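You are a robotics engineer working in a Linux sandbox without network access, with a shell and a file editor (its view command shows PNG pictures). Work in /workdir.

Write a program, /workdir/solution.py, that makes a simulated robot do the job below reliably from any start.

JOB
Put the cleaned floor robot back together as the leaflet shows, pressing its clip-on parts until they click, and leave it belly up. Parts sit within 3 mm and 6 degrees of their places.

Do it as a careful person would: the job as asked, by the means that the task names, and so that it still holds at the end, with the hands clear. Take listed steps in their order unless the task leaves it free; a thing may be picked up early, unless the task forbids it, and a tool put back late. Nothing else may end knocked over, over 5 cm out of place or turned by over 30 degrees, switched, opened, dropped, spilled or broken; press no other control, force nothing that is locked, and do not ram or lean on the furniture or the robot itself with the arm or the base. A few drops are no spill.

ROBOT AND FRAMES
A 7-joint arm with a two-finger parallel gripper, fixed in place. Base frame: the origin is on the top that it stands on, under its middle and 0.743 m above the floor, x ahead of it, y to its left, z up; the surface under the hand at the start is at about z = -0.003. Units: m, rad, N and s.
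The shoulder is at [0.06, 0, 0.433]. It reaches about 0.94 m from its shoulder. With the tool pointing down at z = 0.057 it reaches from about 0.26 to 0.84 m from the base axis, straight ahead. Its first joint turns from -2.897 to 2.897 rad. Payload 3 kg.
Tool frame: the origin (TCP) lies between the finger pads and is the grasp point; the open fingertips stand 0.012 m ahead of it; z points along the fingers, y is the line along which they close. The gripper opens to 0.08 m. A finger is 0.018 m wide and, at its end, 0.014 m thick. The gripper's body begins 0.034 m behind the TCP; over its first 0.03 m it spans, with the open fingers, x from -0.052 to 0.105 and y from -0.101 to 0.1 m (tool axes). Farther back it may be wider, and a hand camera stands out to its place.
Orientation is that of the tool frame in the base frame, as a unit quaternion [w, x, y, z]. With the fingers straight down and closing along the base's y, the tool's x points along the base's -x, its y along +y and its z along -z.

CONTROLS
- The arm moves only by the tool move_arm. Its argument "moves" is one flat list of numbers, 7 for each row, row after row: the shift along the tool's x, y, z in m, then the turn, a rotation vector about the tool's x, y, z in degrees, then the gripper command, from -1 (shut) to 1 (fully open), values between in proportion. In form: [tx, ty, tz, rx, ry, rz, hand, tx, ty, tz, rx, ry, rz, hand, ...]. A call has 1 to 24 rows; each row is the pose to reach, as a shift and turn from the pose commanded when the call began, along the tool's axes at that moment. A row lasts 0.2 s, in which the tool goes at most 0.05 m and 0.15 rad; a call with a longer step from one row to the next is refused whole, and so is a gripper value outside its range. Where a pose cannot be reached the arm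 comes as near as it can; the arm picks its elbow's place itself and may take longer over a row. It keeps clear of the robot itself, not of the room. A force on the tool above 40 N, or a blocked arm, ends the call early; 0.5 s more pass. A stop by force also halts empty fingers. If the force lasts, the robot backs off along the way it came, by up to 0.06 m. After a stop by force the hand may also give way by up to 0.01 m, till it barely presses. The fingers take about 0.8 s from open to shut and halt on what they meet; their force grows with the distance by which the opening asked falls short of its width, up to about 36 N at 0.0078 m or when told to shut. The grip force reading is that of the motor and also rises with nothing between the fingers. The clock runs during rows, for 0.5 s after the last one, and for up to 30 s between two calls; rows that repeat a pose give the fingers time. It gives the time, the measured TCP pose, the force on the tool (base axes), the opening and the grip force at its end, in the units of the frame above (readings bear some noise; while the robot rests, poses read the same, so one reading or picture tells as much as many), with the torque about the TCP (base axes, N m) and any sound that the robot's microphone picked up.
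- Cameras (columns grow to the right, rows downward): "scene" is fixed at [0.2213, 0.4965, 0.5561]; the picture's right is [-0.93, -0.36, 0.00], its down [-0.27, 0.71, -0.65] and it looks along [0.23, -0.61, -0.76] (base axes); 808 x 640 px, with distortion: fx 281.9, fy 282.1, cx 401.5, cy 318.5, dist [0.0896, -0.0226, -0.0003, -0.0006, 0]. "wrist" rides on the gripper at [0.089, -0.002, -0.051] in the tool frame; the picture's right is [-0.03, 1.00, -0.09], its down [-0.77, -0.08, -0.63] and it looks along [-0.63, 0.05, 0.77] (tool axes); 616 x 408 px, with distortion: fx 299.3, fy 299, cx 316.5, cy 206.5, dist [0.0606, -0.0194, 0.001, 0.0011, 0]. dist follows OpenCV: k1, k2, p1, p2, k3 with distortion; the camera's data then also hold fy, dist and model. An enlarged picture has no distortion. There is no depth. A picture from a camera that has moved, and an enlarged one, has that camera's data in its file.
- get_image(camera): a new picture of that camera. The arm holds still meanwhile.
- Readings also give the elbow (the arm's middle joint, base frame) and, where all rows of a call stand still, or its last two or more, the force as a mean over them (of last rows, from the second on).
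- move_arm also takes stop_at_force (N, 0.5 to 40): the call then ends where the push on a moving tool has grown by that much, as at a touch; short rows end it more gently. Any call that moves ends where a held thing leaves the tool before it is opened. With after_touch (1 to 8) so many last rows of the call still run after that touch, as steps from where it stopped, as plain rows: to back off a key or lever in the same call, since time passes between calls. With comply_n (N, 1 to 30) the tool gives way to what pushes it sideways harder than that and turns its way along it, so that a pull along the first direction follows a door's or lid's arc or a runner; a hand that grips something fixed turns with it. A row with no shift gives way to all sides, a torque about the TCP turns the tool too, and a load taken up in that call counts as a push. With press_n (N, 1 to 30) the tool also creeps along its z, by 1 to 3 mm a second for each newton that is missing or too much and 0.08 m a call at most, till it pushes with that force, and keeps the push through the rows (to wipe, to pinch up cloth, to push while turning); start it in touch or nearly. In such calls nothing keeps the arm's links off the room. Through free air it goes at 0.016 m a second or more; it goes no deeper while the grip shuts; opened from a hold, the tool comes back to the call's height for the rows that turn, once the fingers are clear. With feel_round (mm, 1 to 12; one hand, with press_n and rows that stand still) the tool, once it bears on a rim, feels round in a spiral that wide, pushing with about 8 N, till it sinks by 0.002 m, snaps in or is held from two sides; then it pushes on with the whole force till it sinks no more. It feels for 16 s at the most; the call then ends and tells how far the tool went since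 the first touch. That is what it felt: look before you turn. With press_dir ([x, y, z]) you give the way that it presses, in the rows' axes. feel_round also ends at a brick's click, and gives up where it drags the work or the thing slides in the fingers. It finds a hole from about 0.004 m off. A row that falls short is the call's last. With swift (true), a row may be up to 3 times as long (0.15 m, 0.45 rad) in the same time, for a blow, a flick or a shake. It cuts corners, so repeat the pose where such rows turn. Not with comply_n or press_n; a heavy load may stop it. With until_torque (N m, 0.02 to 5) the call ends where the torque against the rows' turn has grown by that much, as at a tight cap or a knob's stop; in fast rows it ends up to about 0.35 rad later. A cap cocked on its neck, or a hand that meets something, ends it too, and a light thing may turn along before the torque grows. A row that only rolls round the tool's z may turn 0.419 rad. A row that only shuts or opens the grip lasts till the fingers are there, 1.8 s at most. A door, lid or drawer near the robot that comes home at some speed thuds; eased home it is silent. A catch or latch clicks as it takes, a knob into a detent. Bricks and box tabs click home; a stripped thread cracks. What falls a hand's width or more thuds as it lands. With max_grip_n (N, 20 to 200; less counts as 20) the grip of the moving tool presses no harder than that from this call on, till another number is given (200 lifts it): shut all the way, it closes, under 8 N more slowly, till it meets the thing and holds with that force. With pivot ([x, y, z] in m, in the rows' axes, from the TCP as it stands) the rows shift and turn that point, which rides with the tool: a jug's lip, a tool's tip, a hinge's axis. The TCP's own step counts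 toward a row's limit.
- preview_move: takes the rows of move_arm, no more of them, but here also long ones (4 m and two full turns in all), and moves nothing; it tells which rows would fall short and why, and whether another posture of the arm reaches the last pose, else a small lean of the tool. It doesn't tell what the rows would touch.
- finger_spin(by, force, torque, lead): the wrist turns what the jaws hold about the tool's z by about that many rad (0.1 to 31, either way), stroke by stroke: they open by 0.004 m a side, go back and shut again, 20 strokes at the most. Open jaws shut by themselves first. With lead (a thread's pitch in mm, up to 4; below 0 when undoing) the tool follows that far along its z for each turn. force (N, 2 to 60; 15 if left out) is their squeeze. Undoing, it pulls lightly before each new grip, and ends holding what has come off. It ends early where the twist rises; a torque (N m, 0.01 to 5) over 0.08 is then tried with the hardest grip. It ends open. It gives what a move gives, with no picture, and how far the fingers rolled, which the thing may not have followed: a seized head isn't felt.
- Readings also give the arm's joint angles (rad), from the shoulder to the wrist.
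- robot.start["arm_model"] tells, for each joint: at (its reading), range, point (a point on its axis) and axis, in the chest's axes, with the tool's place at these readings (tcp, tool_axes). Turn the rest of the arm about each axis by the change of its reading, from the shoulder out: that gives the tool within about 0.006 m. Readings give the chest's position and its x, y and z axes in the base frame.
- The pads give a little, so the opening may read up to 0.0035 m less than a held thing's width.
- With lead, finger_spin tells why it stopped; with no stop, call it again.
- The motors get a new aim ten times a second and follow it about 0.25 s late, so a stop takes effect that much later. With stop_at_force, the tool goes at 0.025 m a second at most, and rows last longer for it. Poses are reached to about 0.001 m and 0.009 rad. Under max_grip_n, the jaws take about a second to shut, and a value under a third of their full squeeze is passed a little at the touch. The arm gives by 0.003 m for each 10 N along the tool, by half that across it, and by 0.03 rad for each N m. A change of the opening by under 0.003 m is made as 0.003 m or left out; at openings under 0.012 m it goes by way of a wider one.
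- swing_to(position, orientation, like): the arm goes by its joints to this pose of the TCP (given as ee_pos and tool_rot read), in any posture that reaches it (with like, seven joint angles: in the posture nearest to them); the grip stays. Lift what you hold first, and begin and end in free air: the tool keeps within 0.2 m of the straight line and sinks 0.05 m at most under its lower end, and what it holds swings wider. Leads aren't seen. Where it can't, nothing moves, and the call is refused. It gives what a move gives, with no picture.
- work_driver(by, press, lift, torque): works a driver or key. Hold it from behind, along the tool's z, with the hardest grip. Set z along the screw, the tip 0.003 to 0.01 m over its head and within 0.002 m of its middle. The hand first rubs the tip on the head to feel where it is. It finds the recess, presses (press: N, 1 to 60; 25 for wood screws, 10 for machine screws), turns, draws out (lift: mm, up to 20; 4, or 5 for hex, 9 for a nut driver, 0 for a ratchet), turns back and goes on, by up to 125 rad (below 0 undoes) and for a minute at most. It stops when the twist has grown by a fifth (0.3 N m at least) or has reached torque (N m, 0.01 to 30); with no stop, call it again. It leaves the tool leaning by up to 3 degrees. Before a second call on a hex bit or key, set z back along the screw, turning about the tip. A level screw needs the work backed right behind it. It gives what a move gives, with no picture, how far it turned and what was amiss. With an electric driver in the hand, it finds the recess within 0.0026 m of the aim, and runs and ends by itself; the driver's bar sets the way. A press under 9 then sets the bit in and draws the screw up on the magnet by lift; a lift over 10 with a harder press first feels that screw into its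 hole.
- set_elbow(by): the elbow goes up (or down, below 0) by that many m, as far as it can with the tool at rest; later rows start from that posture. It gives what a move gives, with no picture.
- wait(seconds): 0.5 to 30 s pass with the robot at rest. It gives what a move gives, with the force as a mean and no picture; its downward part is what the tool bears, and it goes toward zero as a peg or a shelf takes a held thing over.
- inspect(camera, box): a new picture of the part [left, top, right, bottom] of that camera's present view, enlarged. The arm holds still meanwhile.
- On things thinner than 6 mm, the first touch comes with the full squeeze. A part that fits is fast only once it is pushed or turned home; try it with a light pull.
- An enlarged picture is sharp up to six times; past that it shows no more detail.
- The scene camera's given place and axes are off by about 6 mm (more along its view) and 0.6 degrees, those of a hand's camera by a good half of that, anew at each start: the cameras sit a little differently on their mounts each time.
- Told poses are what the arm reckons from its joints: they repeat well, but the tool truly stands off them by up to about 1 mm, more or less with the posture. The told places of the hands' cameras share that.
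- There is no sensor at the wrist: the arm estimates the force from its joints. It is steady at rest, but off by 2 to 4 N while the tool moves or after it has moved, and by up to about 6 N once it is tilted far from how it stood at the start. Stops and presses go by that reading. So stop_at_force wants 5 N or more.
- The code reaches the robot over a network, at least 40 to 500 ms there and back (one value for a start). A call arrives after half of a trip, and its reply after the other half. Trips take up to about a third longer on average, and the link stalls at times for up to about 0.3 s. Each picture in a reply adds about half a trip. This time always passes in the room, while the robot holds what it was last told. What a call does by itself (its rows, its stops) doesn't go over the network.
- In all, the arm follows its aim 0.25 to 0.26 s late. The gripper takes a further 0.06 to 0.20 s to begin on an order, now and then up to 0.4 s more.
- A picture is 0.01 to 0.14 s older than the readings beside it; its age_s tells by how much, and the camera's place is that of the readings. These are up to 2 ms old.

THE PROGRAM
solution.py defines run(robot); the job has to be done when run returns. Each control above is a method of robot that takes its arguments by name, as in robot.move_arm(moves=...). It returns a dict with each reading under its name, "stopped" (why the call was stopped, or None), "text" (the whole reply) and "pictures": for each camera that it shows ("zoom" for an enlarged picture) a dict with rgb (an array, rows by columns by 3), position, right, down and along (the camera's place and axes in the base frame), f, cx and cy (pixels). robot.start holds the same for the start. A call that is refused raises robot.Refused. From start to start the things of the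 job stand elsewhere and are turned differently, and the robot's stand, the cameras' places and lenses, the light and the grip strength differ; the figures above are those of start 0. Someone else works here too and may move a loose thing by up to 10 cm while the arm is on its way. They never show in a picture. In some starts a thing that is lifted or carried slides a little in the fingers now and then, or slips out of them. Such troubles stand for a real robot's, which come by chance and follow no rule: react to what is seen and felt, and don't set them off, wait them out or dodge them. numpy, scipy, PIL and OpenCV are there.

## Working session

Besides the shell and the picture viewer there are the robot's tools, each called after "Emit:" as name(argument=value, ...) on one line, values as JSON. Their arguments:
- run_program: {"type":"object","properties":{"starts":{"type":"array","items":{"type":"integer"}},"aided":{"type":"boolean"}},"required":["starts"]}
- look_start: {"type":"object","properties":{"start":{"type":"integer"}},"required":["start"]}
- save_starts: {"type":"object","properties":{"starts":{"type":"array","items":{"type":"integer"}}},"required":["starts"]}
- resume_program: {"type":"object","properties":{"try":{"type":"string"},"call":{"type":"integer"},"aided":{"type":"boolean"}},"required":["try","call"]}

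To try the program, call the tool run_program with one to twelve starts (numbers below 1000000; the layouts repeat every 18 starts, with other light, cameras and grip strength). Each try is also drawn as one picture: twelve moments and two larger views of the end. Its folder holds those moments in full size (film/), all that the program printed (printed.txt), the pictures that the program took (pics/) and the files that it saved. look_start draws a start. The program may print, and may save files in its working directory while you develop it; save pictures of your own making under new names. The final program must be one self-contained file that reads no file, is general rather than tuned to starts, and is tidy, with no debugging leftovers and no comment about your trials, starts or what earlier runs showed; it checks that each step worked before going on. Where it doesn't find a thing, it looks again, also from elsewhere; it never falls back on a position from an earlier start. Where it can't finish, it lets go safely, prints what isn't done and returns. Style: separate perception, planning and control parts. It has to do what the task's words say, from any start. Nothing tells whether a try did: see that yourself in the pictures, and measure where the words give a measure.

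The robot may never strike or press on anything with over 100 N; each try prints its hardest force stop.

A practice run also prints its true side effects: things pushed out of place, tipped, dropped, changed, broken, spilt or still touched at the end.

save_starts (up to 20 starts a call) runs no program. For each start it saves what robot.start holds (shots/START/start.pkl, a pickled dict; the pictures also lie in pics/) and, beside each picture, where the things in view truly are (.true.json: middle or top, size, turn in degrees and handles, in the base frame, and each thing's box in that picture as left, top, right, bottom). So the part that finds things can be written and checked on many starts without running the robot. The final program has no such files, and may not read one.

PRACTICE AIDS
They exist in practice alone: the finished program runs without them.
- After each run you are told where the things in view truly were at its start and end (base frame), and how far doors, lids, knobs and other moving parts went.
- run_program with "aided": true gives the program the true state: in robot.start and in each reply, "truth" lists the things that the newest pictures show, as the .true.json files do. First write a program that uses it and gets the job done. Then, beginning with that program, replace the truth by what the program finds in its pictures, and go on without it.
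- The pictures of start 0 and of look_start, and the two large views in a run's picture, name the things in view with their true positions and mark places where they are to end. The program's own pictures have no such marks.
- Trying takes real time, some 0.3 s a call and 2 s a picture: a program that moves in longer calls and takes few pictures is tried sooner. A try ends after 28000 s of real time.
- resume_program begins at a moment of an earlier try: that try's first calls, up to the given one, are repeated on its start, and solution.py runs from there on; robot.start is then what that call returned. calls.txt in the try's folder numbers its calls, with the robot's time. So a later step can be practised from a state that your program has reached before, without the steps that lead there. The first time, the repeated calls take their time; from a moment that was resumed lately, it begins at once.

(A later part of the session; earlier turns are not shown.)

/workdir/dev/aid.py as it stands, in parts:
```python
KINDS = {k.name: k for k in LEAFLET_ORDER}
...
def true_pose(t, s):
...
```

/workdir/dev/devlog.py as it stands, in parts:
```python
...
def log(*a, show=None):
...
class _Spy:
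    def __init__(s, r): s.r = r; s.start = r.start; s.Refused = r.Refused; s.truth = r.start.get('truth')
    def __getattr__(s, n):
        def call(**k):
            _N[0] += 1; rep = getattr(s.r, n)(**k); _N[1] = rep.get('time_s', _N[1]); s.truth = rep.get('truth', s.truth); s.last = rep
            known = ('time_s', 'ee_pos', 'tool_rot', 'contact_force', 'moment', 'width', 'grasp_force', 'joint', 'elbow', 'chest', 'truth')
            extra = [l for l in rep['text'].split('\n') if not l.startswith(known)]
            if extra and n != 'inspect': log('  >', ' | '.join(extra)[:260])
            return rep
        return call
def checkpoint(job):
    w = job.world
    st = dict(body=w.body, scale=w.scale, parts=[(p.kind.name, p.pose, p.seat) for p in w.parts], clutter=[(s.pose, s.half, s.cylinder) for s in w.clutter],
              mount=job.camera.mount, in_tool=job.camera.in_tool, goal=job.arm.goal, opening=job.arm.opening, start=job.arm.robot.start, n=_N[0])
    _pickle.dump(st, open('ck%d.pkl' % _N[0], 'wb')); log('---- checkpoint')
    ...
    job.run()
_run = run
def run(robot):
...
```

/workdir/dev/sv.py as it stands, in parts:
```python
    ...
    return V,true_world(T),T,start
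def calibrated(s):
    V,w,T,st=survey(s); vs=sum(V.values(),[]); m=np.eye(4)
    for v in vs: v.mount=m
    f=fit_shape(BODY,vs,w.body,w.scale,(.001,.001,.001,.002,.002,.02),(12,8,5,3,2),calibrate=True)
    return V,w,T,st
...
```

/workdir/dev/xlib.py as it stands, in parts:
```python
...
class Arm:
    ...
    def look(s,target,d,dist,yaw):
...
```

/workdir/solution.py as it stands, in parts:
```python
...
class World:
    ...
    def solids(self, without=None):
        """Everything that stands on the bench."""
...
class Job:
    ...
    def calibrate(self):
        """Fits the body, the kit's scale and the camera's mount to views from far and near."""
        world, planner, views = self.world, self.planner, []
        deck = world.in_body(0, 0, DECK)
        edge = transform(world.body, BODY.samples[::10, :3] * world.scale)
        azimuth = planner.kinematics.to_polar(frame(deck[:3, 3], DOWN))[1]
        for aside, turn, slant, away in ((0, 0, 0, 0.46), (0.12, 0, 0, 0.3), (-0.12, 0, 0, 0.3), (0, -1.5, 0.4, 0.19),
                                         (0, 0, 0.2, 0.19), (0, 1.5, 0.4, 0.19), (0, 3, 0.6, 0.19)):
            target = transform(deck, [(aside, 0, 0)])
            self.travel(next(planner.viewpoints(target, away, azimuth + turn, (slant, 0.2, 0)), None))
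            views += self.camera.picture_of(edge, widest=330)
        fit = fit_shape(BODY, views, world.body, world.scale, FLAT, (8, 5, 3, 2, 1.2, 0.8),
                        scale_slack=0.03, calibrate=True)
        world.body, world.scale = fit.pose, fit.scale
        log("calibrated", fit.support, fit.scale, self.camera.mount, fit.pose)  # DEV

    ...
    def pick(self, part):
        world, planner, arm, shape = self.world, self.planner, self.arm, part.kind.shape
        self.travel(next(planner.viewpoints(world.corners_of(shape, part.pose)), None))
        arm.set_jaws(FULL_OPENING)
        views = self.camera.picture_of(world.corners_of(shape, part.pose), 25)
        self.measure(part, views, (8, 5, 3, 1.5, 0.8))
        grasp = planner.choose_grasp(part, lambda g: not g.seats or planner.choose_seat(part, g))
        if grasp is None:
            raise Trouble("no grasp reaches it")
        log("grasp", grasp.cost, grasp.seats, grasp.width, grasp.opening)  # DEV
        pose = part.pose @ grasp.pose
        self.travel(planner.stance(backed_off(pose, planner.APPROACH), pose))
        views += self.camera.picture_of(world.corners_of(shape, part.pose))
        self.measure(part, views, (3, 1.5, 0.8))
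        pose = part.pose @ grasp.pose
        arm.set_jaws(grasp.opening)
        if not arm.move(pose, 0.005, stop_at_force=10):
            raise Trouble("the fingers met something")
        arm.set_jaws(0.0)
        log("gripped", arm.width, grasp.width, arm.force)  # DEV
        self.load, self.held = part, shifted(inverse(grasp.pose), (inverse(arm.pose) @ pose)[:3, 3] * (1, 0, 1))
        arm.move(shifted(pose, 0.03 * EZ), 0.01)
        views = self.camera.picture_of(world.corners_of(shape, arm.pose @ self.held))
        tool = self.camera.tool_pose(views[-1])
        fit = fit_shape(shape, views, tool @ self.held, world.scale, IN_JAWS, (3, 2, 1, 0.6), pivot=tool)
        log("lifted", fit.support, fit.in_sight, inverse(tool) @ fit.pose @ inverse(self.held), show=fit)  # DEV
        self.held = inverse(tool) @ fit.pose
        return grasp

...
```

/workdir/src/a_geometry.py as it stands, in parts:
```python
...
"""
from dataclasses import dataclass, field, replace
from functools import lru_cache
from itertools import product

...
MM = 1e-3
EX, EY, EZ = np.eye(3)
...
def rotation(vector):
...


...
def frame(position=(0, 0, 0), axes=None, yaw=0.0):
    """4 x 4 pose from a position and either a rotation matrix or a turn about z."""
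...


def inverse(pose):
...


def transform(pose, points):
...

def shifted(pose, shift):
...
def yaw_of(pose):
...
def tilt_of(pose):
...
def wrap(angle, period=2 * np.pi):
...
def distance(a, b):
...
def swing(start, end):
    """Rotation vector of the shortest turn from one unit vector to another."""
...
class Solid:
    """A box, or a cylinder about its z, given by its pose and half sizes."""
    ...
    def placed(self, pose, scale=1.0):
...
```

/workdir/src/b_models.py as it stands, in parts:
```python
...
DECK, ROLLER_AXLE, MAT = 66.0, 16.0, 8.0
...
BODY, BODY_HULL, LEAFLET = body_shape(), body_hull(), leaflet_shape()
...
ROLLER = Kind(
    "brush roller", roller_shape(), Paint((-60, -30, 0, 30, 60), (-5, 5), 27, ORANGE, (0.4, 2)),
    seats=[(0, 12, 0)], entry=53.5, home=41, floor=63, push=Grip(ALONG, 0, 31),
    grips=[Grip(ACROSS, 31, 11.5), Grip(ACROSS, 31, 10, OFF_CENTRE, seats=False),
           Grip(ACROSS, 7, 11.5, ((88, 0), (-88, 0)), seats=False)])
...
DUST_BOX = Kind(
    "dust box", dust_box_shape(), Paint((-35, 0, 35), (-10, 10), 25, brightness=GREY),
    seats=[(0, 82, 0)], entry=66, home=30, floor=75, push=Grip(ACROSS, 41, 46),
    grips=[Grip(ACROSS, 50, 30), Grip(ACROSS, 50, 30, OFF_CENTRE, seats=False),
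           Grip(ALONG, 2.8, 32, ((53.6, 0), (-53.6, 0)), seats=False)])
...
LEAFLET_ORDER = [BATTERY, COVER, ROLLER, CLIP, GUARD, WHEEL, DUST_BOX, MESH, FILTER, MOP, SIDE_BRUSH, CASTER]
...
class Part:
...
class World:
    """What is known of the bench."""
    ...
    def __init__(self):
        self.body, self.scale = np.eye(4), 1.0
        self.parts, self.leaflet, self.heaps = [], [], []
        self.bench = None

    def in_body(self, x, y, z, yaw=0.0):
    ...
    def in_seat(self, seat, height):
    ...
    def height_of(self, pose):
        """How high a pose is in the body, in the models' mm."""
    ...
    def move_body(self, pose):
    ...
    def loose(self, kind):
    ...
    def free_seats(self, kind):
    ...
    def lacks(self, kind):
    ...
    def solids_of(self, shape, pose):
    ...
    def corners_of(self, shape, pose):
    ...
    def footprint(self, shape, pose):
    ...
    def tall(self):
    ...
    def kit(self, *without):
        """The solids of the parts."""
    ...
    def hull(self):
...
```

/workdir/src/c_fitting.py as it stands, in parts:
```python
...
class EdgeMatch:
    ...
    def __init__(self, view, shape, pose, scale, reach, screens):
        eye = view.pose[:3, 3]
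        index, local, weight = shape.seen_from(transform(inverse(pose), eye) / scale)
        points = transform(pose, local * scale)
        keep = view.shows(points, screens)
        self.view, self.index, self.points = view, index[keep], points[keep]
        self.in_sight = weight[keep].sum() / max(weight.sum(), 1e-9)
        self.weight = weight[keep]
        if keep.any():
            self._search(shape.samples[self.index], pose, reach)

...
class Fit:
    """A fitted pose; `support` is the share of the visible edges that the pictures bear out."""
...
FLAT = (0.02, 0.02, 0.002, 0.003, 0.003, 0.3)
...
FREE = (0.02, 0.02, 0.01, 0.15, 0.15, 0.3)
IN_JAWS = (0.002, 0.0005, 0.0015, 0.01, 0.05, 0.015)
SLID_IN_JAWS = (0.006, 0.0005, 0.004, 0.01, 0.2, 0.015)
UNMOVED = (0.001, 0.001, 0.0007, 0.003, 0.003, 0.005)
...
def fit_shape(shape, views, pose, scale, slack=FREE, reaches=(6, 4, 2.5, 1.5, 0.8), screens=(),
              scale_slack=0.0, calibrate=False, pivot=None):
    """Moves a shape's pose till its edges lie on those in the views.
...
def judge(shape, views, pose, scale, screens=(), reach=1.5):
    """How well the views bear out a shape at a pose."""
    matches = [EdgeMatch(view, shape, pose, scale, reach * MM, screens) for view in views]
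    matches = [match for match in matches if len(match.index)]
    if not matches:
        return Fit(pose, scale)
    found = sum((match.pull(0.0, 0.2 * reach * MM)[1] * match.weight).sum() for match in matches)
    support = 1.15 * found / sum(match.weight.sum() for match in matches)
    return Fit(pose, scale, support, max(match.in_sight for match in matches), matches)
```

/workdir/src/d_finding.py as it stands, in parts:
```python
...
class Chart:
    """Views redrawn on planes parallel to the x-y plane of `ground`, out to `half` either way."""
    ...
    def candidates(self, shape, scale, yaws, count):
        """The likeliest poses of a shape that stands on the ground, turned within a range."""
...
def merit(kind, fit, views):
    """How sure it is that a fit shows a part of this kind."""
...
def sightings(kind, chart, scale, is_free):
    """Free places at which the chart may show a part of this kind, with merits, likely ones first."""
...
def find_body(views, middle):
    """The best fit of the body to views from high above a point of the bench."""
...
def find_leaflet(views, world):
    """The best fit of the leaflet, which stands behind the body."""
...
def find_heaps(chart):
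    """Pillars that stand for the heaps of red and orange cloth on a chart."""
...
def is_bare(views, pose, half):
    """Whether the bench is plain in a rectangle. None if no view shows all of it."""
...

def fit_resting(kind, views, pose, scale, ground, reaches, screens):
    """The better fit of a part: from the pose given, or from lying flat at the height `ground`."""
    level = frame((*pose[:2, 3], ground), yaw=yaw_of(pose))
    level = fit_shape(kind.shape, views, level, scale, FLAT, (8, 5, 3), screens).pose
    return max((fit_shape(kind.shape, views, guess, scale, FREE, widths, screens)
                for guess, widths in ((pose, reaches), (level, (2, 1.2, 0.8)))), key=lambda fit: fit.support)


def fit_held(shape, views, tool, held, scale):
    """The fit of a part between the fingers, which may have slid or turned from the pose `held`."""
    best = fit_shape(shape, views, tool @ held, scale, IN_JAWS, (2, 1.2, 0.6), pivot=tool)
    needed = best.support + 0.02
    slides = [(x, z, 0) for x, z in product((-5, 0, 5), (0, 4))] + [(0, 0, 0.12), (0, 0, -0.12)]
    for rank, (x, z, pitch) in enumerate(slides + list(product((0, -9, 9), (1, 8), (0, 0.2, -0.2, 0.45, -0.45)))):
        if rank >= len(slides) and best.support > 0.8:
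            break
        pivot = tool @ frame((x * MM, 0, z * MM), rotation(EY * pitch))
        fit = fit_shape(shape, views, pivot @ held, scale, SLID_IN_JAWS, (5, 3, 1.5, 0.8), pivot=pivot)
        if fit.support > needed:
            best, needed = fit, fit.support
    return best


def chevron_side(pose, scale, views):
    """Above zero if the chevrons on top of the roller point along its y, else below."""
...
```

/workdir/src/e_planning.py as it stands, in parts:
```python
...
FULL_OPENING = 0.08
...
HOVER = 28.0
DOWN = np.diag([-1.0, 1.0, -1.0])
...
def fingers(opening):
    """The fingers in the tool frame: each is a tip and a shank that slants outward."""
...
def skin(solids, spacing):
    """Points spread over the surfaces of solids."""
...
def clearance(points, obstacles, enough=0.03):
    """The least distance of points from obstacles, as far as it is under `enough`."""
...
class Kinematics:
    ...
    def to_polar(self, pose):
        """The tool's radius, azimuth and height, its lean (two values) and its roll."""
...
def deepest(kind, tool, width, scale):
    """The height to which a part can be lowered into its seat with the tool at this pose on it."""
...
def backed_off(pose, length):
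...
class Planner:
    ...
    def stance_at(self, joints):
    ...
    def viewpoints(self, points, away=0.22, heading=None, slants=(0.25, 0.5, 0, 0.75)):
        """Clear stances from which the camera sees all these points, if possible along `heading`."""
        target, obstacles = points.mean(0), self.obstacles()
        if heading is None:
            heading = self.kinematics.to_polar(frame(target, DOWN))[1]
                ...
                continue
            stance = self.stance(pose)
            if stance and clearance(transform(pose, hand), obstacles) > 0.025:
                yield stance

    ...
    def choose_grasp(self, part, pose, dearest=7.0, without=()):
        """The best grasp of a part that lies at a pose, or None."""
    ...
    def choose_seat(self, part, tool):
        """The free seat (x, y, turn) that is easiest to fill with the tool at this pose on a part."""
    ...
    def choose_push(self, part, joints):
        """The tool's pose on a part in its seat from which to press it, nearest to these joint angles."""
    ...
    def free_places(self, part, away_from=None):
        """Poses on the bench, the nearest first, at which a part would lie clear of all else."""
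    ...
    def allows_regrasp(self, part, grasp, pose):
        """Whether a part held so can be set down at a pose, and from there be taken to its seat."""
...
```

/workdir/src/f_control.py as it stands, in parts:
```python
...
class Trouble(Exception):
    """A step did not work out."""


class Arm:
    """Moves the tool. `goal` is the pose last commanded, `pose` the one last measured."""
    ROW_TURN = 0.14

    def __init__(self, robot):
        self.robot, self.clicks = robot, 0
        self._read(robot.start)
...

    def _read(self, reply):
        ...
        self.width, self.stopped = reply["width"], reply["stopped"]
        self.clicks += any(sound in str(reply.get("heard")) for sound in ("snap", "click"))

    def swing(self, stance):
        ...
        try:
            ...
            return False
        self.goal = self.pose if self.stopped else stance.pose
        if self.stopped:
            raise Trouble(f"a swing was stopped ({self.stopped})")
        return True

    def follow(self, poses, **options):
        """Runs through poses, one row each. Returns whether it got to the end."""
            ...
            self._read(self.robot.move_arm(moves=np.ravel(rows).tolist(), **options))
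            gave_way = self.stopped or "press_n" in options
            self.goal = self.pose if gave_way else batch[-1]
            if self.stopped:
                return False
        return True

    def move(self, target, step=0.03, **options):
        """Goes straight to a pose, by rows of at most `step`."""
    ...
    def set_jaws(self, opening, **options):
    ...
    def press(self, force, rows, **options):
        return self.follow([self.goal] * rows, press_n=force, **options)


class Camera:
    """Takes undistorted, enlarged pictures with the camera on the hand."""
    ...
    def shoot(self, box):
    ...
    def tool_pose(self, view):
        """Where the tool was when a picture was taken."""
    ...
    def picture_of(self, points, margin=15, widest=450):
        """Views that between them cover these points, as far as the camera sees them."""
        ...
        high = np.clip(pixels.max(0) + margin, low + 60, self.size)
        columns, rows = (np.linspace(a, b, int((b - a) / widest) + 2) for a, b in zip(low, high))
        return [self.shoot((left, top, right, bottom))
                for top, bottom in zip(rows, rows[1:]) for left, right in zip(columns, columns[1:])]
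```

```bash
cd /workdir && python3 - <<'E'
p='src/f_control.py';s=open(p).read()
s=s.replace('''    """A step did not work out."""
''','''    """A step did not work out."""


class Dropped(Trouble):
    """The held part left the fingers."""
''')
s=s.replace("self.robot, self.clicks = robot, 0","self.robot, self.clicks, self.pops = robot, 0, 0")
s=s.replace('''        self.clicks += any(sound in str(reply.get("heard")) for sound in ("snap", "click"))
''','''        heard = str(reply.get("heard"))
        self.clicks += "snap" in heard or "click" in heard
        self.pops += "pop" in heard
        if self.stopped:
            self.goal = self.pose
        if "left the tool" in str(self.stopped):
            raise Dropped("it slipped out of the fingers")
''')
s=s.replace('''        self.goal = self.pose if self.stopped else stance.pose
        if self.stopped:
            raise Trouble(f"a swing was stopped ({self.stopped})")
''','''        if self.stopped:
            raise Trouble(f"a swing was stopped ({self.stopped})")
        self.goal = stance.pose
''').replace('''            gave_way = self.stopped or "press_n" in options
            self.goal = self.pose if gave_way else batch[-1]
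            if self.stopped:
                return False
''','''            if self.stopped:
                return False
            self.goal = self.pose if "press_n" in options else batch[-1]
''').replace('''        return self.follow([self.goal] * rows, press_n=force, **options)
''','''        """Pushes straight down with a force."""
        self.follow([self.goal] * rows, press_n=force, press_dir=(-self.goal[2, :3]).tolist(), **options)
''')
s=s.replace('''        columns, rows = (np.linspace(a, b, int((b - a) / widest) + 2) for a, b in zip(low, high))
''','''        counts = ((high - low) / self.size * self.size[0] / widest).astype(int) + 1
        columns, rows = (np.linspace(a, b, count + 1) for a, b, count in zip(low, high, counts))
''')
s=s.rstrip()+'''

    def panorama(self):
        """Four overlapping views of all that the camera sees."""
        width, height = self.size
        return [self.shoot((left * width, top * height, (left + 0.55) * width, (top + 0.55) * height))
                for top, left in product((0, 0.35), (0, 0.45))]


class Hand:
    """Takes, carries, presses and sets down parts. `held` is the pose of `load` in the tool frame."""
    FIRM, LIGHT = 29, 3

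    def __init__(self, arm, planner):
        self.arm, self.planner, self.world = arm, planner, planner.world
        self.load = self.held = None

    def travel(self, stance):
        """Goes through free air to a stance."""
        if stance is None:
            raise Trouble("a pose is out of reach")
        load = self.load and skin(self.world.solids_of(self.load.kind.shape, self.held), 0.012)
        route = self.planner.route(self.arm.joints, stance, self.arm.width, load, self.load)
        if route is None:
            raise Trouble("there is no clear way")
        while route:
            if self.arm.swing(route[0]):
                route.pop(0)
            elif np.abs(route[0].joints - self.arm.joints).max() > 0.15:
                log("refused", self.arm.joints, route[0].joints)  # DEV
                route.insert(0, self.planner.stance_at((self.arm.joints + route[0].joints) / 2))
            else:
                raise Trouble("the arm refuses the way")

    def tool_for(self, pose):
        """The tool's pose that brings the load to a pose."""
        return pose @ inverse(self.held)

    def take(self, part, grasp):
        """From just above a part: grips and lifts it."""
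        arm, tool = self.arm, part.pose @ grasp.entry
        arm.set_jaws(grasp.opening)
        if not (arm.move(backed_off(tool, 0.03)) and arm.move(tool, 0.005, stop_at_force=9)):
            raise Trouble("the fingers met something")
        arm.set_jaws(0.0)
        log("gripped", arm.width, grasp.width, arm.force)  # DEV
        if not -0.0065 < arm.width - grasp.width < 0.004:
            raise Trouble("the jaws did not shut on it")
        self.load, self.held = part, shifted(inverse(grasp.pose), (inverse(arm.pose) @ tool)[:3, 3] * (1, 0, 1))
        sunk = clearance(part.pose[None, :3, 3] + 0.01 * EZ, self.world.hull()) < 0
        lift = max(0.0, part.kind.entry - self.world.height_of(part.pose)) * MM if sunk else 0.0
        arm.move(shifted(tool, (0.03 + lift) * EZ), 0.01)

    def release(self, back=Planner.APPROACH):
        arm, self.load = self.arm, None
        arm.set_jaws(min(max(arm.width + 0.007, 0.013), FULL_OPENING))
        arm.move(backed_off(arm.goal, back), 0.012)

    def set_down(self, pose):
        """Lowers the load to a pose till it touches, and lets go."""
        arm, tool = self.arm, self.tool_for(pose)
        self.travel(self.planner.stance(shifted(tool, 0.03 * EZ), tool))
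        if arm.move(shifted(tool, 0.004 * EZ), 0.005, stop_at_force=6):
            arm.move(shifted(tool, -0.014 * EZ), 0.0015, stop_at_force=6)
        log("set down", inverse(tool) @ arm.pose, arm.force)  # DEV
        self.load.pose = arm.pose @ self.held
        self.release()

    def press_home(self, **options):
        """Presses till there is a click or the hand sinks no more, then eases off. True on a click."""
        arm, clicks = self.arm, self.arm.clicks
        for _ in range(4):
            before = arm.pose[2, 3]
            arm.press(self.FIRM, 8, **options)
            log("press", arm.pose[2, 3] - before, arm.force)  # DEV
            if options or arm.clicks > clicks or before - arm.pose[2, 3] < 0.7 * MM:
                break
        arm.press(self.LIGHT, 5)
        return arm.clicks > clicks

    def lower_into(self, seat):
        """From above a seat: lowers the load as far as the fingers can follow. True if it went in."""
        arm, world, kind = self.arm, self.world, self.load.kind
        lowest = deepest(kind, inverse(self.held), arm.width, world.scale)
        inside, all_the_way = max(kind.entry - 5, lowest), lowest < kind.home + 0.7

        def sink_to(height, step, **options):
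            return arm.move(self.tool_for(world.in_seat(seat, height)), step, **options)

        def above(height):
            log("  at", world.height_of(arm.pose @ self.held), "for", height, arm.force, inverse(world.in_seat(seat, height)) @ arm.pose @ self.held)  # DEV
            return world.height_of(arm.pose @ self.held) > height + 2

        if not sink_to(kind.entry + 3, 0.005, stop_at_force=10):
            return False
        sink_to(inside, 0.001)
        if inside > kind.home + 2:
            if above(inside) and kind is not ROLLER:
                arm.press(10, 5, feel_round=3)
                arm.press(self.LIGHT, 3)
                if above(inside):
                    return False
            if world.height_of(arm.pose @ self.held) > lowest + 1:
                arm.move(shifted(arm.goal, (lowest - world.height_of(arm.goal @ self.held)) * MM * world.scale * EZ),
                         0.003, stop_at_force=12)
                above(lowest)  # DEV
        if not all_the_way or self.press_home() or not above(kind.home):
            return True
        return self.press_home(feel_round=3) or not above(kind.home)

    def push(self, part):
        """Presses a part in its seat with the fingertips. Returns the height at which it then sits."""
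        arm, world, kind = self.arm, self.world, part.kind
        tool = self.planner.choose_push(part, arm.joints)
        if tool is None:
            raise Trouble("the fingers cannot get at it")
        lowest = world.in_seat(part.seat, kind.home) @ tool
        self.travel(self.planner.stance(backed_off(part.pose @ tool, 0.01), lowest))
        arm.set_jaws(kind.push.width * MM * world.scale)
        if not arm.move(backed_off(lowest, -0.006), 0.003, stop_at_force=7):
            self.press_home()
        height = world.height_of(arm.pose @ inverse(tool))
        log("pushed", kind.name, height)  # DEV
        arm.move(backed_off(arm.goal, 0.03), 0.015)
        return height


'''
open(p,'w').write(s)
p='src/e_planning.py';s=open(p).read()
s=s.replace('''            if stance and clearance(transform(pose, hand), obstacles) > 0.025:
''','''            lowest = transform(pose, hand)[:, 2].min() - self.world.body[2, 3]
            if stance and lowest > 0.08 and clearance(transform(pose, hand), obstacles) > 0.025:
''');open(p,'w').write(s)
E
cat > src/g_job.py <<'E'
# ======================================================================================
# The job: looking around
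# ======================================================================================

class Scout:
    """Takes the camera to where it sees things, and keeps the world up to date."""
    SURE, CONFIRMED, WORTH_A_LOOK = 0.85, 0.68, 0.5
    BESIDE_BODY = ((330, 60), (330, -170), (-330, -170), (-330, 60))
    FARTHER_OUT = ((-350, 280), (-550, -50), (-250, -350), (0, -330), (250, -350), (550, -50), (350, 280))

    def __init__(self, hand, camera):
        self.hand, self.camera = hand, camera
        self.arm, self.planner, self.world = hand.arm, hand.planner, hand.world

    def face(self, points, *how):
        """Takes the camera to a viewpoint of these points. False if there is none."""
        for stance in islice(self.planner.viewpoints(np.atleast_2d(points), *how), 3):
            if self.hand.load or self.planner.route(self.arm.joints, stance, self.arm.width):
                self.hand.travel(stance)
                if not self.hand.load:
                    self.arm.set_jaws(FULL_OPENING)
                return True
        return False

    def survey(self):
        world = self.world
        self.arm.move(shifted(self.arm.goal, 0.08 * EZ), 0.045)
        self.locate_leaflet(self.locate_body())
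        self.calibrate()
        views = self.search(LEAFLET_ORDER)
        outlines = [world.footprint(part.kind.shape, part.pose) for part in world.parts]
        world.bench = cv2.convexHull(np.vstack(outlines + [world.footprint(BODY_HULL, world.body)]))
        chart = Chart(views, world.body, (0.75, 0.5), 4 * MM, world.tall() + world.hull())
        world.heaps = [heap for heap in find_heaps(chart)
                       if -0.25 < cv2.pointPolygonTest(world.bench, heap.pose[:2, 3].tolist(), True) < -0.02]
        log("surveyed", len(world.parts), len(world.heaps))  # DEV

    def locate_body(self):
        for azimuth in (0, -0.9, 0.9, -1.8, 1.8):
            middle = rotation(EZ * azimuth) @ (0.48, 0, 0)
            if self.face(middle, 0.62):
                views = self.camera.panorama()
                fit = find_body(views, middle)
                log("body", fit.support, fit.in_sight, fit.scale)  # DEV
                if fit.support > 0.7:
                    self.world.body, self.world.scale = fit.pose, fit.scale
                    return views
        raise Trouble("the robot's body is nowhere to be seen")

    def locate_leaflet(self, views):
        world = self.world
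        for aside in (0, -250, 250):
            if self.face(world.in_body(aside, 280, 120)[:3, 3], 0.52, yaw_of(world.body) + np.pi / 2, (0.5, 0.25, 0)):
                views = views + self.camera.panorama()
                fit = find_leaflet(views, world)
                log("leaflet", fit.support, fit.in_sight, inverse(world.body) @ fit.pose)  # DEV
                world.leaflet = [solid.placed(fit.pose) for solid in LEAFLET.solids if fit.support > 0.4]
                if fit.support > 0.7:
                    return

    def calibrate(self):
        """Fits the body, the kit's scale and the camera's mount to views from far and near."""
        world, views = self.world, []
        deck = world.in_body(0, 0, DECK)
        edges = transform(world.body, BODY.samples[::10, :3] * world.scale)
        azimuth = self.planner.kinematics.to_polar(frame(deck[:3, 3], DOWN))[1]
        for aside, turn, slant, away in ((0, 0, 0, 0.46), (0.12, 0, 0, 0.3), (-0.12, 0, 0, 0.3), (0, -1.5, 0.4, 0.19),
                                         (0, 0, 0.2, 0.19), (0, 1.5, 0.4, 0.19), (0, 3, 0.6, 0.19)):
            if self.face(transform(deck, (aside, 0, 0)), away, azimuth + turn, (slant, 0.2, 0)):
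                views += self.camera.picture_of(edges)
        fit = fit_shape(BODY, views, world.body, world.scale, (0.02, 0.02, 0.01, 0.003, 0.003, 0.1),
                        (12, 8, 5, 3, 2, 1.2, 0.8), scale_slack=0.03, calibrate=True)
        log("calibrated", fit.support, fit.scale, self.camera.mount, fit.pose, len(views))  # DEV
        if fit.support < 0.7:
            raise Trouble("the body does not look as it should")
        world.body, world.scale = fit.pose, fit.scale

    def is_free(self, kind, pose):
        world, reach = self.world, 0.6 * kind.shape.solids[0].half[0]
        return clearance(transform(pose, np.outer((-1, 0, 1), reach * EX) + 0.009 * EZ), self.taken) > 0.005

    def search(self, kinds, near=None):
        """Looks for the missing parts of these kinds: near a point, beside the body, then farther out.
        Doubtful sightings get a closer look. Returns the views taken from above."""
        world, seen = self.world, []
        rounds = [[world.in_body(x, y, 0)[:3, 3] for x, y in ring] for ring in (self.BESIDE_BODY, self.FARTHER_OUT)]
        for targets in ([] if near is None else [[near]]) + rounds:
            doubtful = []
            for target in targets:
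                middle = frame((*target[:2], world.body[2, 3] - 0.003))
                if self.face(middle[:3, 3], 0.42, None, (0, 0.25, 0.5)):
                    views = self.camera.panorama()
                    seen += views
                    doubtful += self.spot(kinds, Chart(views, middle, (0.3, 0.3), screens=world.tall() + world.hull()))
            tried = []
            for _, part in sorted(doubtful, key=lambda sighting: -sighting[0]):
                self.taken = world.tall() + world.hull() + world.kit()
                same = [distance(other.pose, part.pose) for other in tried if other.kind is part.kind]
                if world.lacks(part.kind) and len(same) < 4 and min(same, default=1) > 0.03 and self.is_free(part.kind, part.pose):
                    tried.append(replace(part))
                    world.parts.append(part)
                    self.examine(part)
            if not any(world.lacks(kind) for kind in kinds):
                break
        return seen

    def spot(self, kinds, chart):
        """Notes the missing parts that a chart clearly shows, and returns the doubtful sightings."""
        world, doubtful = self.world, []
        for kind in sorted(filter(world.lacks, kinds), key=lambda kind: kind is DUST_BOX):
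            self.taken = world.tall() + world.hull() + world.kit()
            for sureness, pose in sightings(kind, chart, world.scale, self.is_free):
                if sureness > self.SURE and self.is_free(kind, pose):
                    log("spotted", kind.name, sureness, off(kind, pose))  # DEV
                    world.parts.append(Part(kind, pose))
                    self.taken += world.solids_of(kind.shape, pose)
                elif sureness > self.WORTH_A_LOOK:
                    doubtful.append((sureness, Part(kind, pose)))
                if not world.lacks(kind):
                    break
        return doubtful

    def examine(self, part):
        """Measures a loose part from close by and returns the views. Forgets the part if it is not there."""
        world, kind = self.world, part.kind
        corners, screens = world.corners_of(kind.shape, part.pose), world.tall() + world.hull() + world.kit(part)
        if self.face(corners):
            views = self.camera.picture_of(corners, 30)
            chart = Chart(views, frame(part.pose[:3, 3]), (0.13, 0.13), 1.5 * MM, screens)
            guesses = [part.pose] + chart.candidates(kind.shape, world.scale, (0, kind.period), 3)
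            fits = [fit_resting(kind, views, guess, world.scale, world.body[2, 3], screens) for guess in guesses]
            fit = max(fits, key=lambda fit: merit(kind, fit, views) - 2 * distance(fit.pose, part.pose))
            log("examined", kind.name, merit(kind, fit, views), fit.support, fit.in_sight, off(kind, fit.pose), show=fit)  # DEV
            if merit(kind, fit, views) > self.CONFIRMED:
                backwards = kind is ROLLER and chevron_side(fit.pose, world.scale, views) < 0
                part.pose = fit.pose @ frame(yaw=np.pi * backwards)
                return views
        world.parts.remove(part)
        return None

    def confirm(self, part, earlier):
        """Checks that a part is still where it was in earlier views, and refines its pose."""
        world, kind = self.world, part.kind
        screens = world.hull() + world.kit(part)
        views = self.camera.picture_of(world.corners_of(kind.shape, part.pose))
        fit = fit_resting(kind, earlier + views, part.pose, world.scale, world.body[2, 3], screens)
        now = judge(kind.shape, views, fit.pose, world.scale, screens)
        log("confirm", fit.support, now.support, now.in_sight, off(kind, fit.pose), show=fit)  # DEV
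        if now.matches and now.support < 0.55:
            raise Trouble("it has moved")
        part.pose = fit.pose

    def measure_hold(self, views=None):
        """Measures how the load lies in the fingers."""
        hand, shape = self.hand, self.hand.load.kind.shape
        views = views or self.camera.picture_of(self.world.corners_of(shape, self.arm.pose @ hand.held), 25)
        tool = self.camera.tool_pose(views[-1])
        fit = fit_held(shape, views, tool, hand.held, self.world.scale)
        log("in hand", fit.support, fit.in_sight, inverse(tool) @ fit.pose @ inverse(hand.held), off(hand.load.kind, fit.pose), show=fit)  # DEV
        if fit.support < 0.55:
            raise Trouble("it lies askew in the fingers")
        hand.held = inverse(tool) @ fit.pose

    def sight(self, seat):
        """Measures the load and the body in the same pictures."""
        world, hand, shape = self.world, self.hand, self.hand.load.kind.shape
        rim = world.in_seat(seat, DECK)
        views = self.camera.picture_of(np.vstack([world.corners_of(shape, pose) for pose in (self.arm.pose @ hand.held, rim)]), 90)
        self.measure_hold(views)
        screens = world.kit(hand.load) + world.solids_of(shape, self.arm.pose @ hand.held)
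        fit = fit_shape(BODY, views, world.body, world.scale, UNMOVED, (3, 1.5, 0.8), screens, pivot=rim)
        log("body", fit.support, fit.in_sight, inverse(world.body) @ fit.pose, len(views), show=fit)  # DEV
        if fit.support < 0.65:
            raise Trouble("the body has moved")
        world.move_body(fit.pose)

    def relocate_body(self):
        """Measures the body anew from above, wherever it may have been pushed."""
        world, views = self.world, []
        edges = transform(world.body, BODY.samples[::10, :3] * world.scale)
        for aside in (-70, 70):
            if self.face(world.in_body(aside, 0, DECK)[:3, 3], 0.36, None, (0, 0.25)):
                views += self.camera.picture_of(edges, 40)
        guesses = Chart(views, world.body, (0.3, 0.3)).candidates(BODY, world.scale, (-0.6, 0.6), 2)
        seated = world.kit(*(part for part in world.parts if not part.seat))
        fits = [fit_shape(BODY, views, guess, world.scale, (0.02, 0.02, *UNMOVED[2:5], 0.1), (6, 4, 2, 1),
                          [solid.placed(guess @ inverse(world.body)) for solid in seated]) for guess in [world.body] + guesses]
        fit = max(fits, key=lambda fit: fit.support)
        log("relocated", fit.support, inverse(world.body) @ fit.pose, show=fit)  # DEV
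        if fit.support > 0.65:
            world.move_body(fit.pose)


# ======================================================================================
# The job: assembly
# ======================================================================================

class Job:
    ATTEMPTS = 8

    def __init__(self, robot):
        self.world, self.arm = World(), Arm(robot)
        self.camera = Camera(robot, self.arm)
        self.planner = Planner(robot.start, self.world, self.camera.in_tool)
        self.hand = Hand(self.arm, self.planner)
        self.scout = Scout(self.hand, self.camera)
        self.lost_at = None

    def find(self, kind):
        """A loose part of a kind, freshly measured, with the views of it."""
        for _ in range(3):
            if self.world.lacks(kind):
                self.scout.search([kind], self.lost_at)
            for part in self.world.loose(kind)[:1]:
                self.lost_at = part.pose[:3, 3]
                views = self.scout.examine(part)
                if views:
                    return part, views
        raise Trouble("it is nowhere to be seen")

    def pick(self, part, grasp, views):
        tool = part.pose @ grasp.entry
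        log("grasp", part.kind.name, grasp.cost, grasp.crowding, grasp.seats, grasp.width, grasp.opening)  # DEV
        self.hand.travel(self.planner.stance(backed_off(tool, self.planner.APPROACH), tool))
        self.scout.confirm(part, views)
        self.hand.take(part, grasp)
        self.scout.measure_hold()

    def resting_place(self, part, grasp, away_from):
        """A pose on the bench, on a bare spot if there is one, from which a part is easy to take."""
        half = np.abs(self.world.corners_of(part.kind.shape, np.eye(4))[:, :2]).max(0) + 0.006
        views, spare = [], None
        for pose in self.planner.free_places(part, away_from):
            bare = is_bare(views, pose, half)
            if (bare or (bare is None and len(views) < 5)) and self.planner.allows_regrasp(part, grasp, pose):
                spare = pose if spare is None else spare
                if bare is None and self.scout.face(pose[:3, 3], 0.36, None, (0, 0.25)):
                    views.append(self.camera.shoot((0, 0, *self.camera.size)))
                if is_bare(views, pose, half):
                    return pose
        if spare is None:
            raise Trouble("there is no place to take it anew")
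        return spare

    def shift(self, part, grasp, views, away_from=None):
        """Moves a part to a handier place."""
        if grasp is None:
            raise Trouble("no grasp reaches it")
        place = self.resting_place(part, grasp, away_from)
        log("rest", place)  # DEV
        self.pick(part, grasp, views)
        self.hand.set_down(place)

    def insert(self, part):
        """Brings the held part into its seat and presses it home."""
        world, hand, arm, kind = self.world, self.hand, self.arm, part.kind
        seat, clicks = self.planner.choose_seat(part, inverse(hand.held)), arm.clicks
        if seat is None:
            raise Trouble("its seat is out of reach in this grasp")
        for _ in range(3):
            hand.travel(self.planner.stance(*(hand.tool_for(world.in_seat(seat, z)) for z in (kind.entry + HOVER, kind.home))))
            self.scout.sight(seat)
            if hand.lower_into(seat):
                break
            arm.move(shifted(arm.goal, HOVER * MM * EZ), 0.01)
        else:
            raise Trouble("it does not go in")
        part.pose, part.seat = world.in_seat(seat, world.height_of(arm.pose @ hand.held)), seat
        log("release at", world.height_of(part.pose), arm.clicks - clicks)  # DEV
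        hand.release(0.03)
        height = kind.home if arm.clicks > clicks else hand.push(part)
        log("SEATED", kind.name, height, arm.clicks - clicks, off(kind, world.in_seat(seat, kind.home)))  # DEV
        if arm.clicks == clicks and (kind.clicks or abs(height - kind.home) > 2.5):
            log("NOT HOME")  # DEV
        part.pose = world.in_seat(seat, kind.home)

    def advance(self, kind):
        """One step toward seating a part of a kind: clears the way, fetches it or puts it in."""
        part, views = self.find(kind)
        grasp = self.planner.choose_grasp(part, part.pose)
        blocker = self.planner.blocker(part, grasp)
        if blocker:
            views = self.scout.examine(blocker)
            if views:
                self.shift(blocker, self.planner.choose_grasp(blocker, blocker.pose), views, part)
        elif grasp and grasp.seats:
            self.pick(part, grasp, views)
            self.insert(part)
        else:
            self.shift(part, grasp, views)

    def recover(self, trouble):
        """Puts back what is still held, gets clear and checks where the body is."""
        hand, arm = self.hand, self.arm
        if hand.load and not isinstance(trouble, Dropped):
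            with suppress(Trouble):
                hand.set_down(hand.load.pose)
        if hand.load:
            self.world.parts.remove(hand.load)
            self.lost_at = arm.pose[:3, 3]
        with suppress(Trouble):
            hand.release(0.03)
            self.scout.relocate_body()

    def run(self):
        if not self.world.parts:
            self.scout.survey()
        for kind in LEAFLET_ORDER:
            for _ in range(self.ATTEMPTS * len(kind.seats)):
                if not self.world.free_seats(kind):
                    break
                checkpoint(self)  # DEV
                try:
                    self.advance(kind)
                except Trouble as trouble:
                    log("TROUBLE", kind.name, trouble)  # DEV
                    self.recover(trouble)


def run(robot):
    Job(robot).run()
E
python3 - <<'E'
p='src/a_geometry.py';s=open(p).read()
s=s.replace("from dataclasses","from contextlib import suppress\nfrom dataclasses").replace("import product","import islice, product");open(p,'w').write(s)
p='src/b_models.py';s=open(p).read()
s=s.replace("self.body, self.scale = np.eye(4), 1.0","self.body, self.scale = np.eye(4), 1.0");open(p,'w').write(s)
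p='src/d_finding.py';s=open(p).read()
a=s.index('def fit_resting');b=s.index('def fit_held')
s=s[:a]+'''def fit_resting(kind, views, pose, scale, ground, screens):
    """The better fit of a part: from the pose given, or from lying flat at the height `ground`."""
    slack = ROLLING if kind is ROLLER else FREE
    level = frame((*pose[:2, 3], ground), yaw=yaw_of(pose))
    level = fit_shape(kind.shape, views, level, scale, FLAT, (8, 5, 3), screens).pose
    return max((fit_shape(kind.shape, views, guess, scale, slack, reaches, screens)
                for guess, reaches in ((pose, (6, 3, 1.5, 0.8)), (level, (2, 1.2, 0.8)))), key=lambda fit: fit.support)


'''+s[b:]
open(p,'w').write(s)
p='src/c_fitting.py';s=open(p).read()
s=s.replace("IN_JAWS = (0.002","ROLLING = (0.02, 0.02, 0.01, 0.0, 0.15, 0.3)\nIN_JAWS = (0.002",1)
# share in sight over all views together
s=s.replace("        self.in_sight = weight[keep].sum() / max(weight.sum(), 1e-9)\n","        self.facing = index\n")
s=s.replace("    return Fit(pose, scale, support, max(match.in_sight for match in matches), matches)","""    shown = np.concatenate([match.index for match in matches])
    return Fit(pose, scale, support, max(np.isin(match.facing, shown).mean() for match in matches), matches)""")
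open(p,'w').write(s)
p='dev/devlog.py';s=open(p).read()
a=s.index('def checkpoint');b=s.index('_run = run')
s=s[:a]+'''_SPY = []
def off(kind, pose):
    T = _SPY[0].known; s = T[0]['size'][0] / .301 if T else 1
    P = [true_pose(t, s) for t in T if t['name'] == kind.name]
    if not P: return '-'
    p = min(P, key=lambda p: distance(p, pose)); d = (inverse(p) @ pose)[:3, 3] * 1e3
    return '{%.1f %.1f %.1f|%.0f t%.0f}' % (*d, np.degrees(wrap(yaw_of(pose) - yaw_of(p), 2 * np.pi if kind is ROLLER else kind.period)), np.degrees(tilt_of(pose)))
def _note(spy, truth):
    for t in truth or []:
        same = [u for u in spy.known if u['name'] == t['name']]
        if 'centre' not in t or (t['name'] not in KINDS and t['name'] != 'floor robot body'): continue
        seen = [u['centre'] for u in truth if u['name'] == t['name'] and u is not t]
        dist = lambda u: np.linalg.norm(np.subtract(u['centre'], t['centre'])) + (u['centre'] in seen)
        u = min(same, key=dist, default=None); n = len(KINDS[t['name']].seats) if t['name'] in KINDS else 1
        if u is None or (len(same) < n and dist(u) > .12): spy.known.append(dict(t)); continue
        job = getattr(spy, 'job', None); held = job and job.hand.load and job.hand.load.kind.name == t['name']
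        if dist(u) > .0025 and not held: log('  ~ moved', t['name'], np.subtract(t['centre'], u['centre']) * 1e3, t['yaw'] - u['yaw'])
        u.update(centre=t['centre'], yaw=t['yaw'])
def checkpoint(job):
    w = job.world; job.arm.robot.job = job; pack = lambda L: [(s.pose, s.half, s.cylinder) for s in L]
    st = dict(body=w.body, scale=w.scale, parts=[(p.kind.name, p.pose, p.seat) for p in w.parts], leaflet=pack(w.leaflet), heaps=pack(w.heaps), bench=w.bench, lost=job.lost_at,
              mount=job.camera.mount, goal=job.arm.goal, opening=job.arm.opening, start={k: v for k, v in job.arm.robot.start.items() if k != 'pictures'}, wrist=job.camera.lens, n=_N[0], known=job.arm.robot.known)
    st['wrist'] = dict(st['wrist'], rgb=np.zeros(st['wrist']['rgb'].shape[:2] + (0,)))
    _pickle.dump(st, open('ck%d.pkl' % _N[0], 'wb')); log('---- checkpoint')
def _resume(robot, path):
    st = _pickle.load(open(path, 'rb')); now = robot.start; robot.start = dict(st['start'], pictures=dict(wrist=st['wrist'])); job = Job(robot); job.arm._read(dict(now, stopped=None)); _N[0] = st['n']
    w = job.world; w.body, w.scale, w.bench, job.lost_at, robot.known = st['body'], st['scale'], st['bench'], st['lost'], st['known']
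    w.parts = [Part(KINDS[n], p, s) for n, p, s in st['parts']]; w.leaflet, w.heaps = ([Solid(*c) for c in st[k]] for k in ('leaflet', 'heaps'))
    job.camera.mount[:] = st['mount']; job.arm.goal, job.arm.opening = st['goal'], st['opening']
    job.run()
'''+s[b:]
s=s.replace("s.truth = r.start.get('truth')","s.known = []; s.job = None; _SPY.append(s); _note(s, r.start.get('truth'))")
s=s.replace("_N[0] += 1; rep = getattr(s.r, n)(**k);","rep = getattr(s.r, n)(**k); _N[0] += 1;").replace("s.truth = rep.get('truth', s.truth);","_note(s, rep.get('truth'));")
open(p,'w').write(s)
E
python3 build.py aid devlog
```

```text
1898 lines
```

Emit:
run_program(starts=[5], aided=true)

```text
start 5: the program ran to its end; ended at 675 s after 454 calls; force stops 2, the hardest at 40 N; side effects: none; picture: runs/020_start5/film.png
truly, at the start (base frame, m): floor robot body middle [0.369, 0.126, 0.039], turned -79.0 degrees; battery pack middle [0.475, -0.33, 0.017], turned 93.0 degrees; brush roller middle [0.352, 0.453, 0.017], turned -84.0 degrees; dust box middle [0.189, 0.501, 0.024], turned 70.0 degrees; mesh screen middle [0.453, -0.082, 0.011], turned 90.0 degrees; pleated filter middle [0.34, -0.334, 0.008], turned -7.0 degrees; battery cover middle [0.281, -0.249, 0.009], turned 99.0 degrees; brush guard middle [0.485, 0.522, 0.013], turned -143.0 degrees; axle clip middle [0.246, 0.441, 0.011], turned 24.0 degrees; wheel module middle [0.312, 0.326, 0.034], turned 70.0 degrees; side brush middle [0.195, 0.359, 0.01], turned 36.0 degrees; axle clip middle [0.055, 0.355, 0.003], turned 8.0 degrees; wheel module middle [0.352, -0.069, 0.034], turned 103.0 degrees; side brush middle [0.358, -0.143, 0.01], turned 120.0 degrees; ball caster middle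 [0.256, 0.599, 0.01], turned 80.0 degrees; mop plate middle [0.532, -0.157, 0.01], turned 95.0 degrees
truly, at the end (base frame, m): floor robot body middle [0.37, 0.127, 0.039], turned -79.0 degrees; brush roller middle [0.381, 0.13, 0.056], turned -79.0 degrees; dust box middle [0.447, 0.141, 0.053], turned 101.0 degrees; pleated filter middle [0.447, 0.141, 0.077], turned 101.0 degrees; battery cover middle [0.304, 0.114, 0.07], turned 101.0 degrees; brush guard middle [0.381, 0.129, 0.073], turned 101.0 degrees; axle clip middle [0.364, 0.216, 0.069], turned 101.0 degrees; wheel module middle [0.358, 0.247, 0.055], turned 101.0 degrees; side brush middle [0.261, 0.216, 0.075], turned 41.0 degrees; wheel module middle [0.404, 0.01, 0.055], turned -79.0 degrees; side brush middle [0.3, 0.013, 0.075], turned 41.0 degrees; ball caster middle [0.251, 0.103, 0.069], turned 173.0 degrees; mop plate middle [0.492, 0.15, 0.073], turned 101.0 degrees; service mat middle [0.354, 0.126, 0.001], turned -84.0 degrees; leaflet middle [0.657, 0.222, 0.127], turned -85.0 degrees
```

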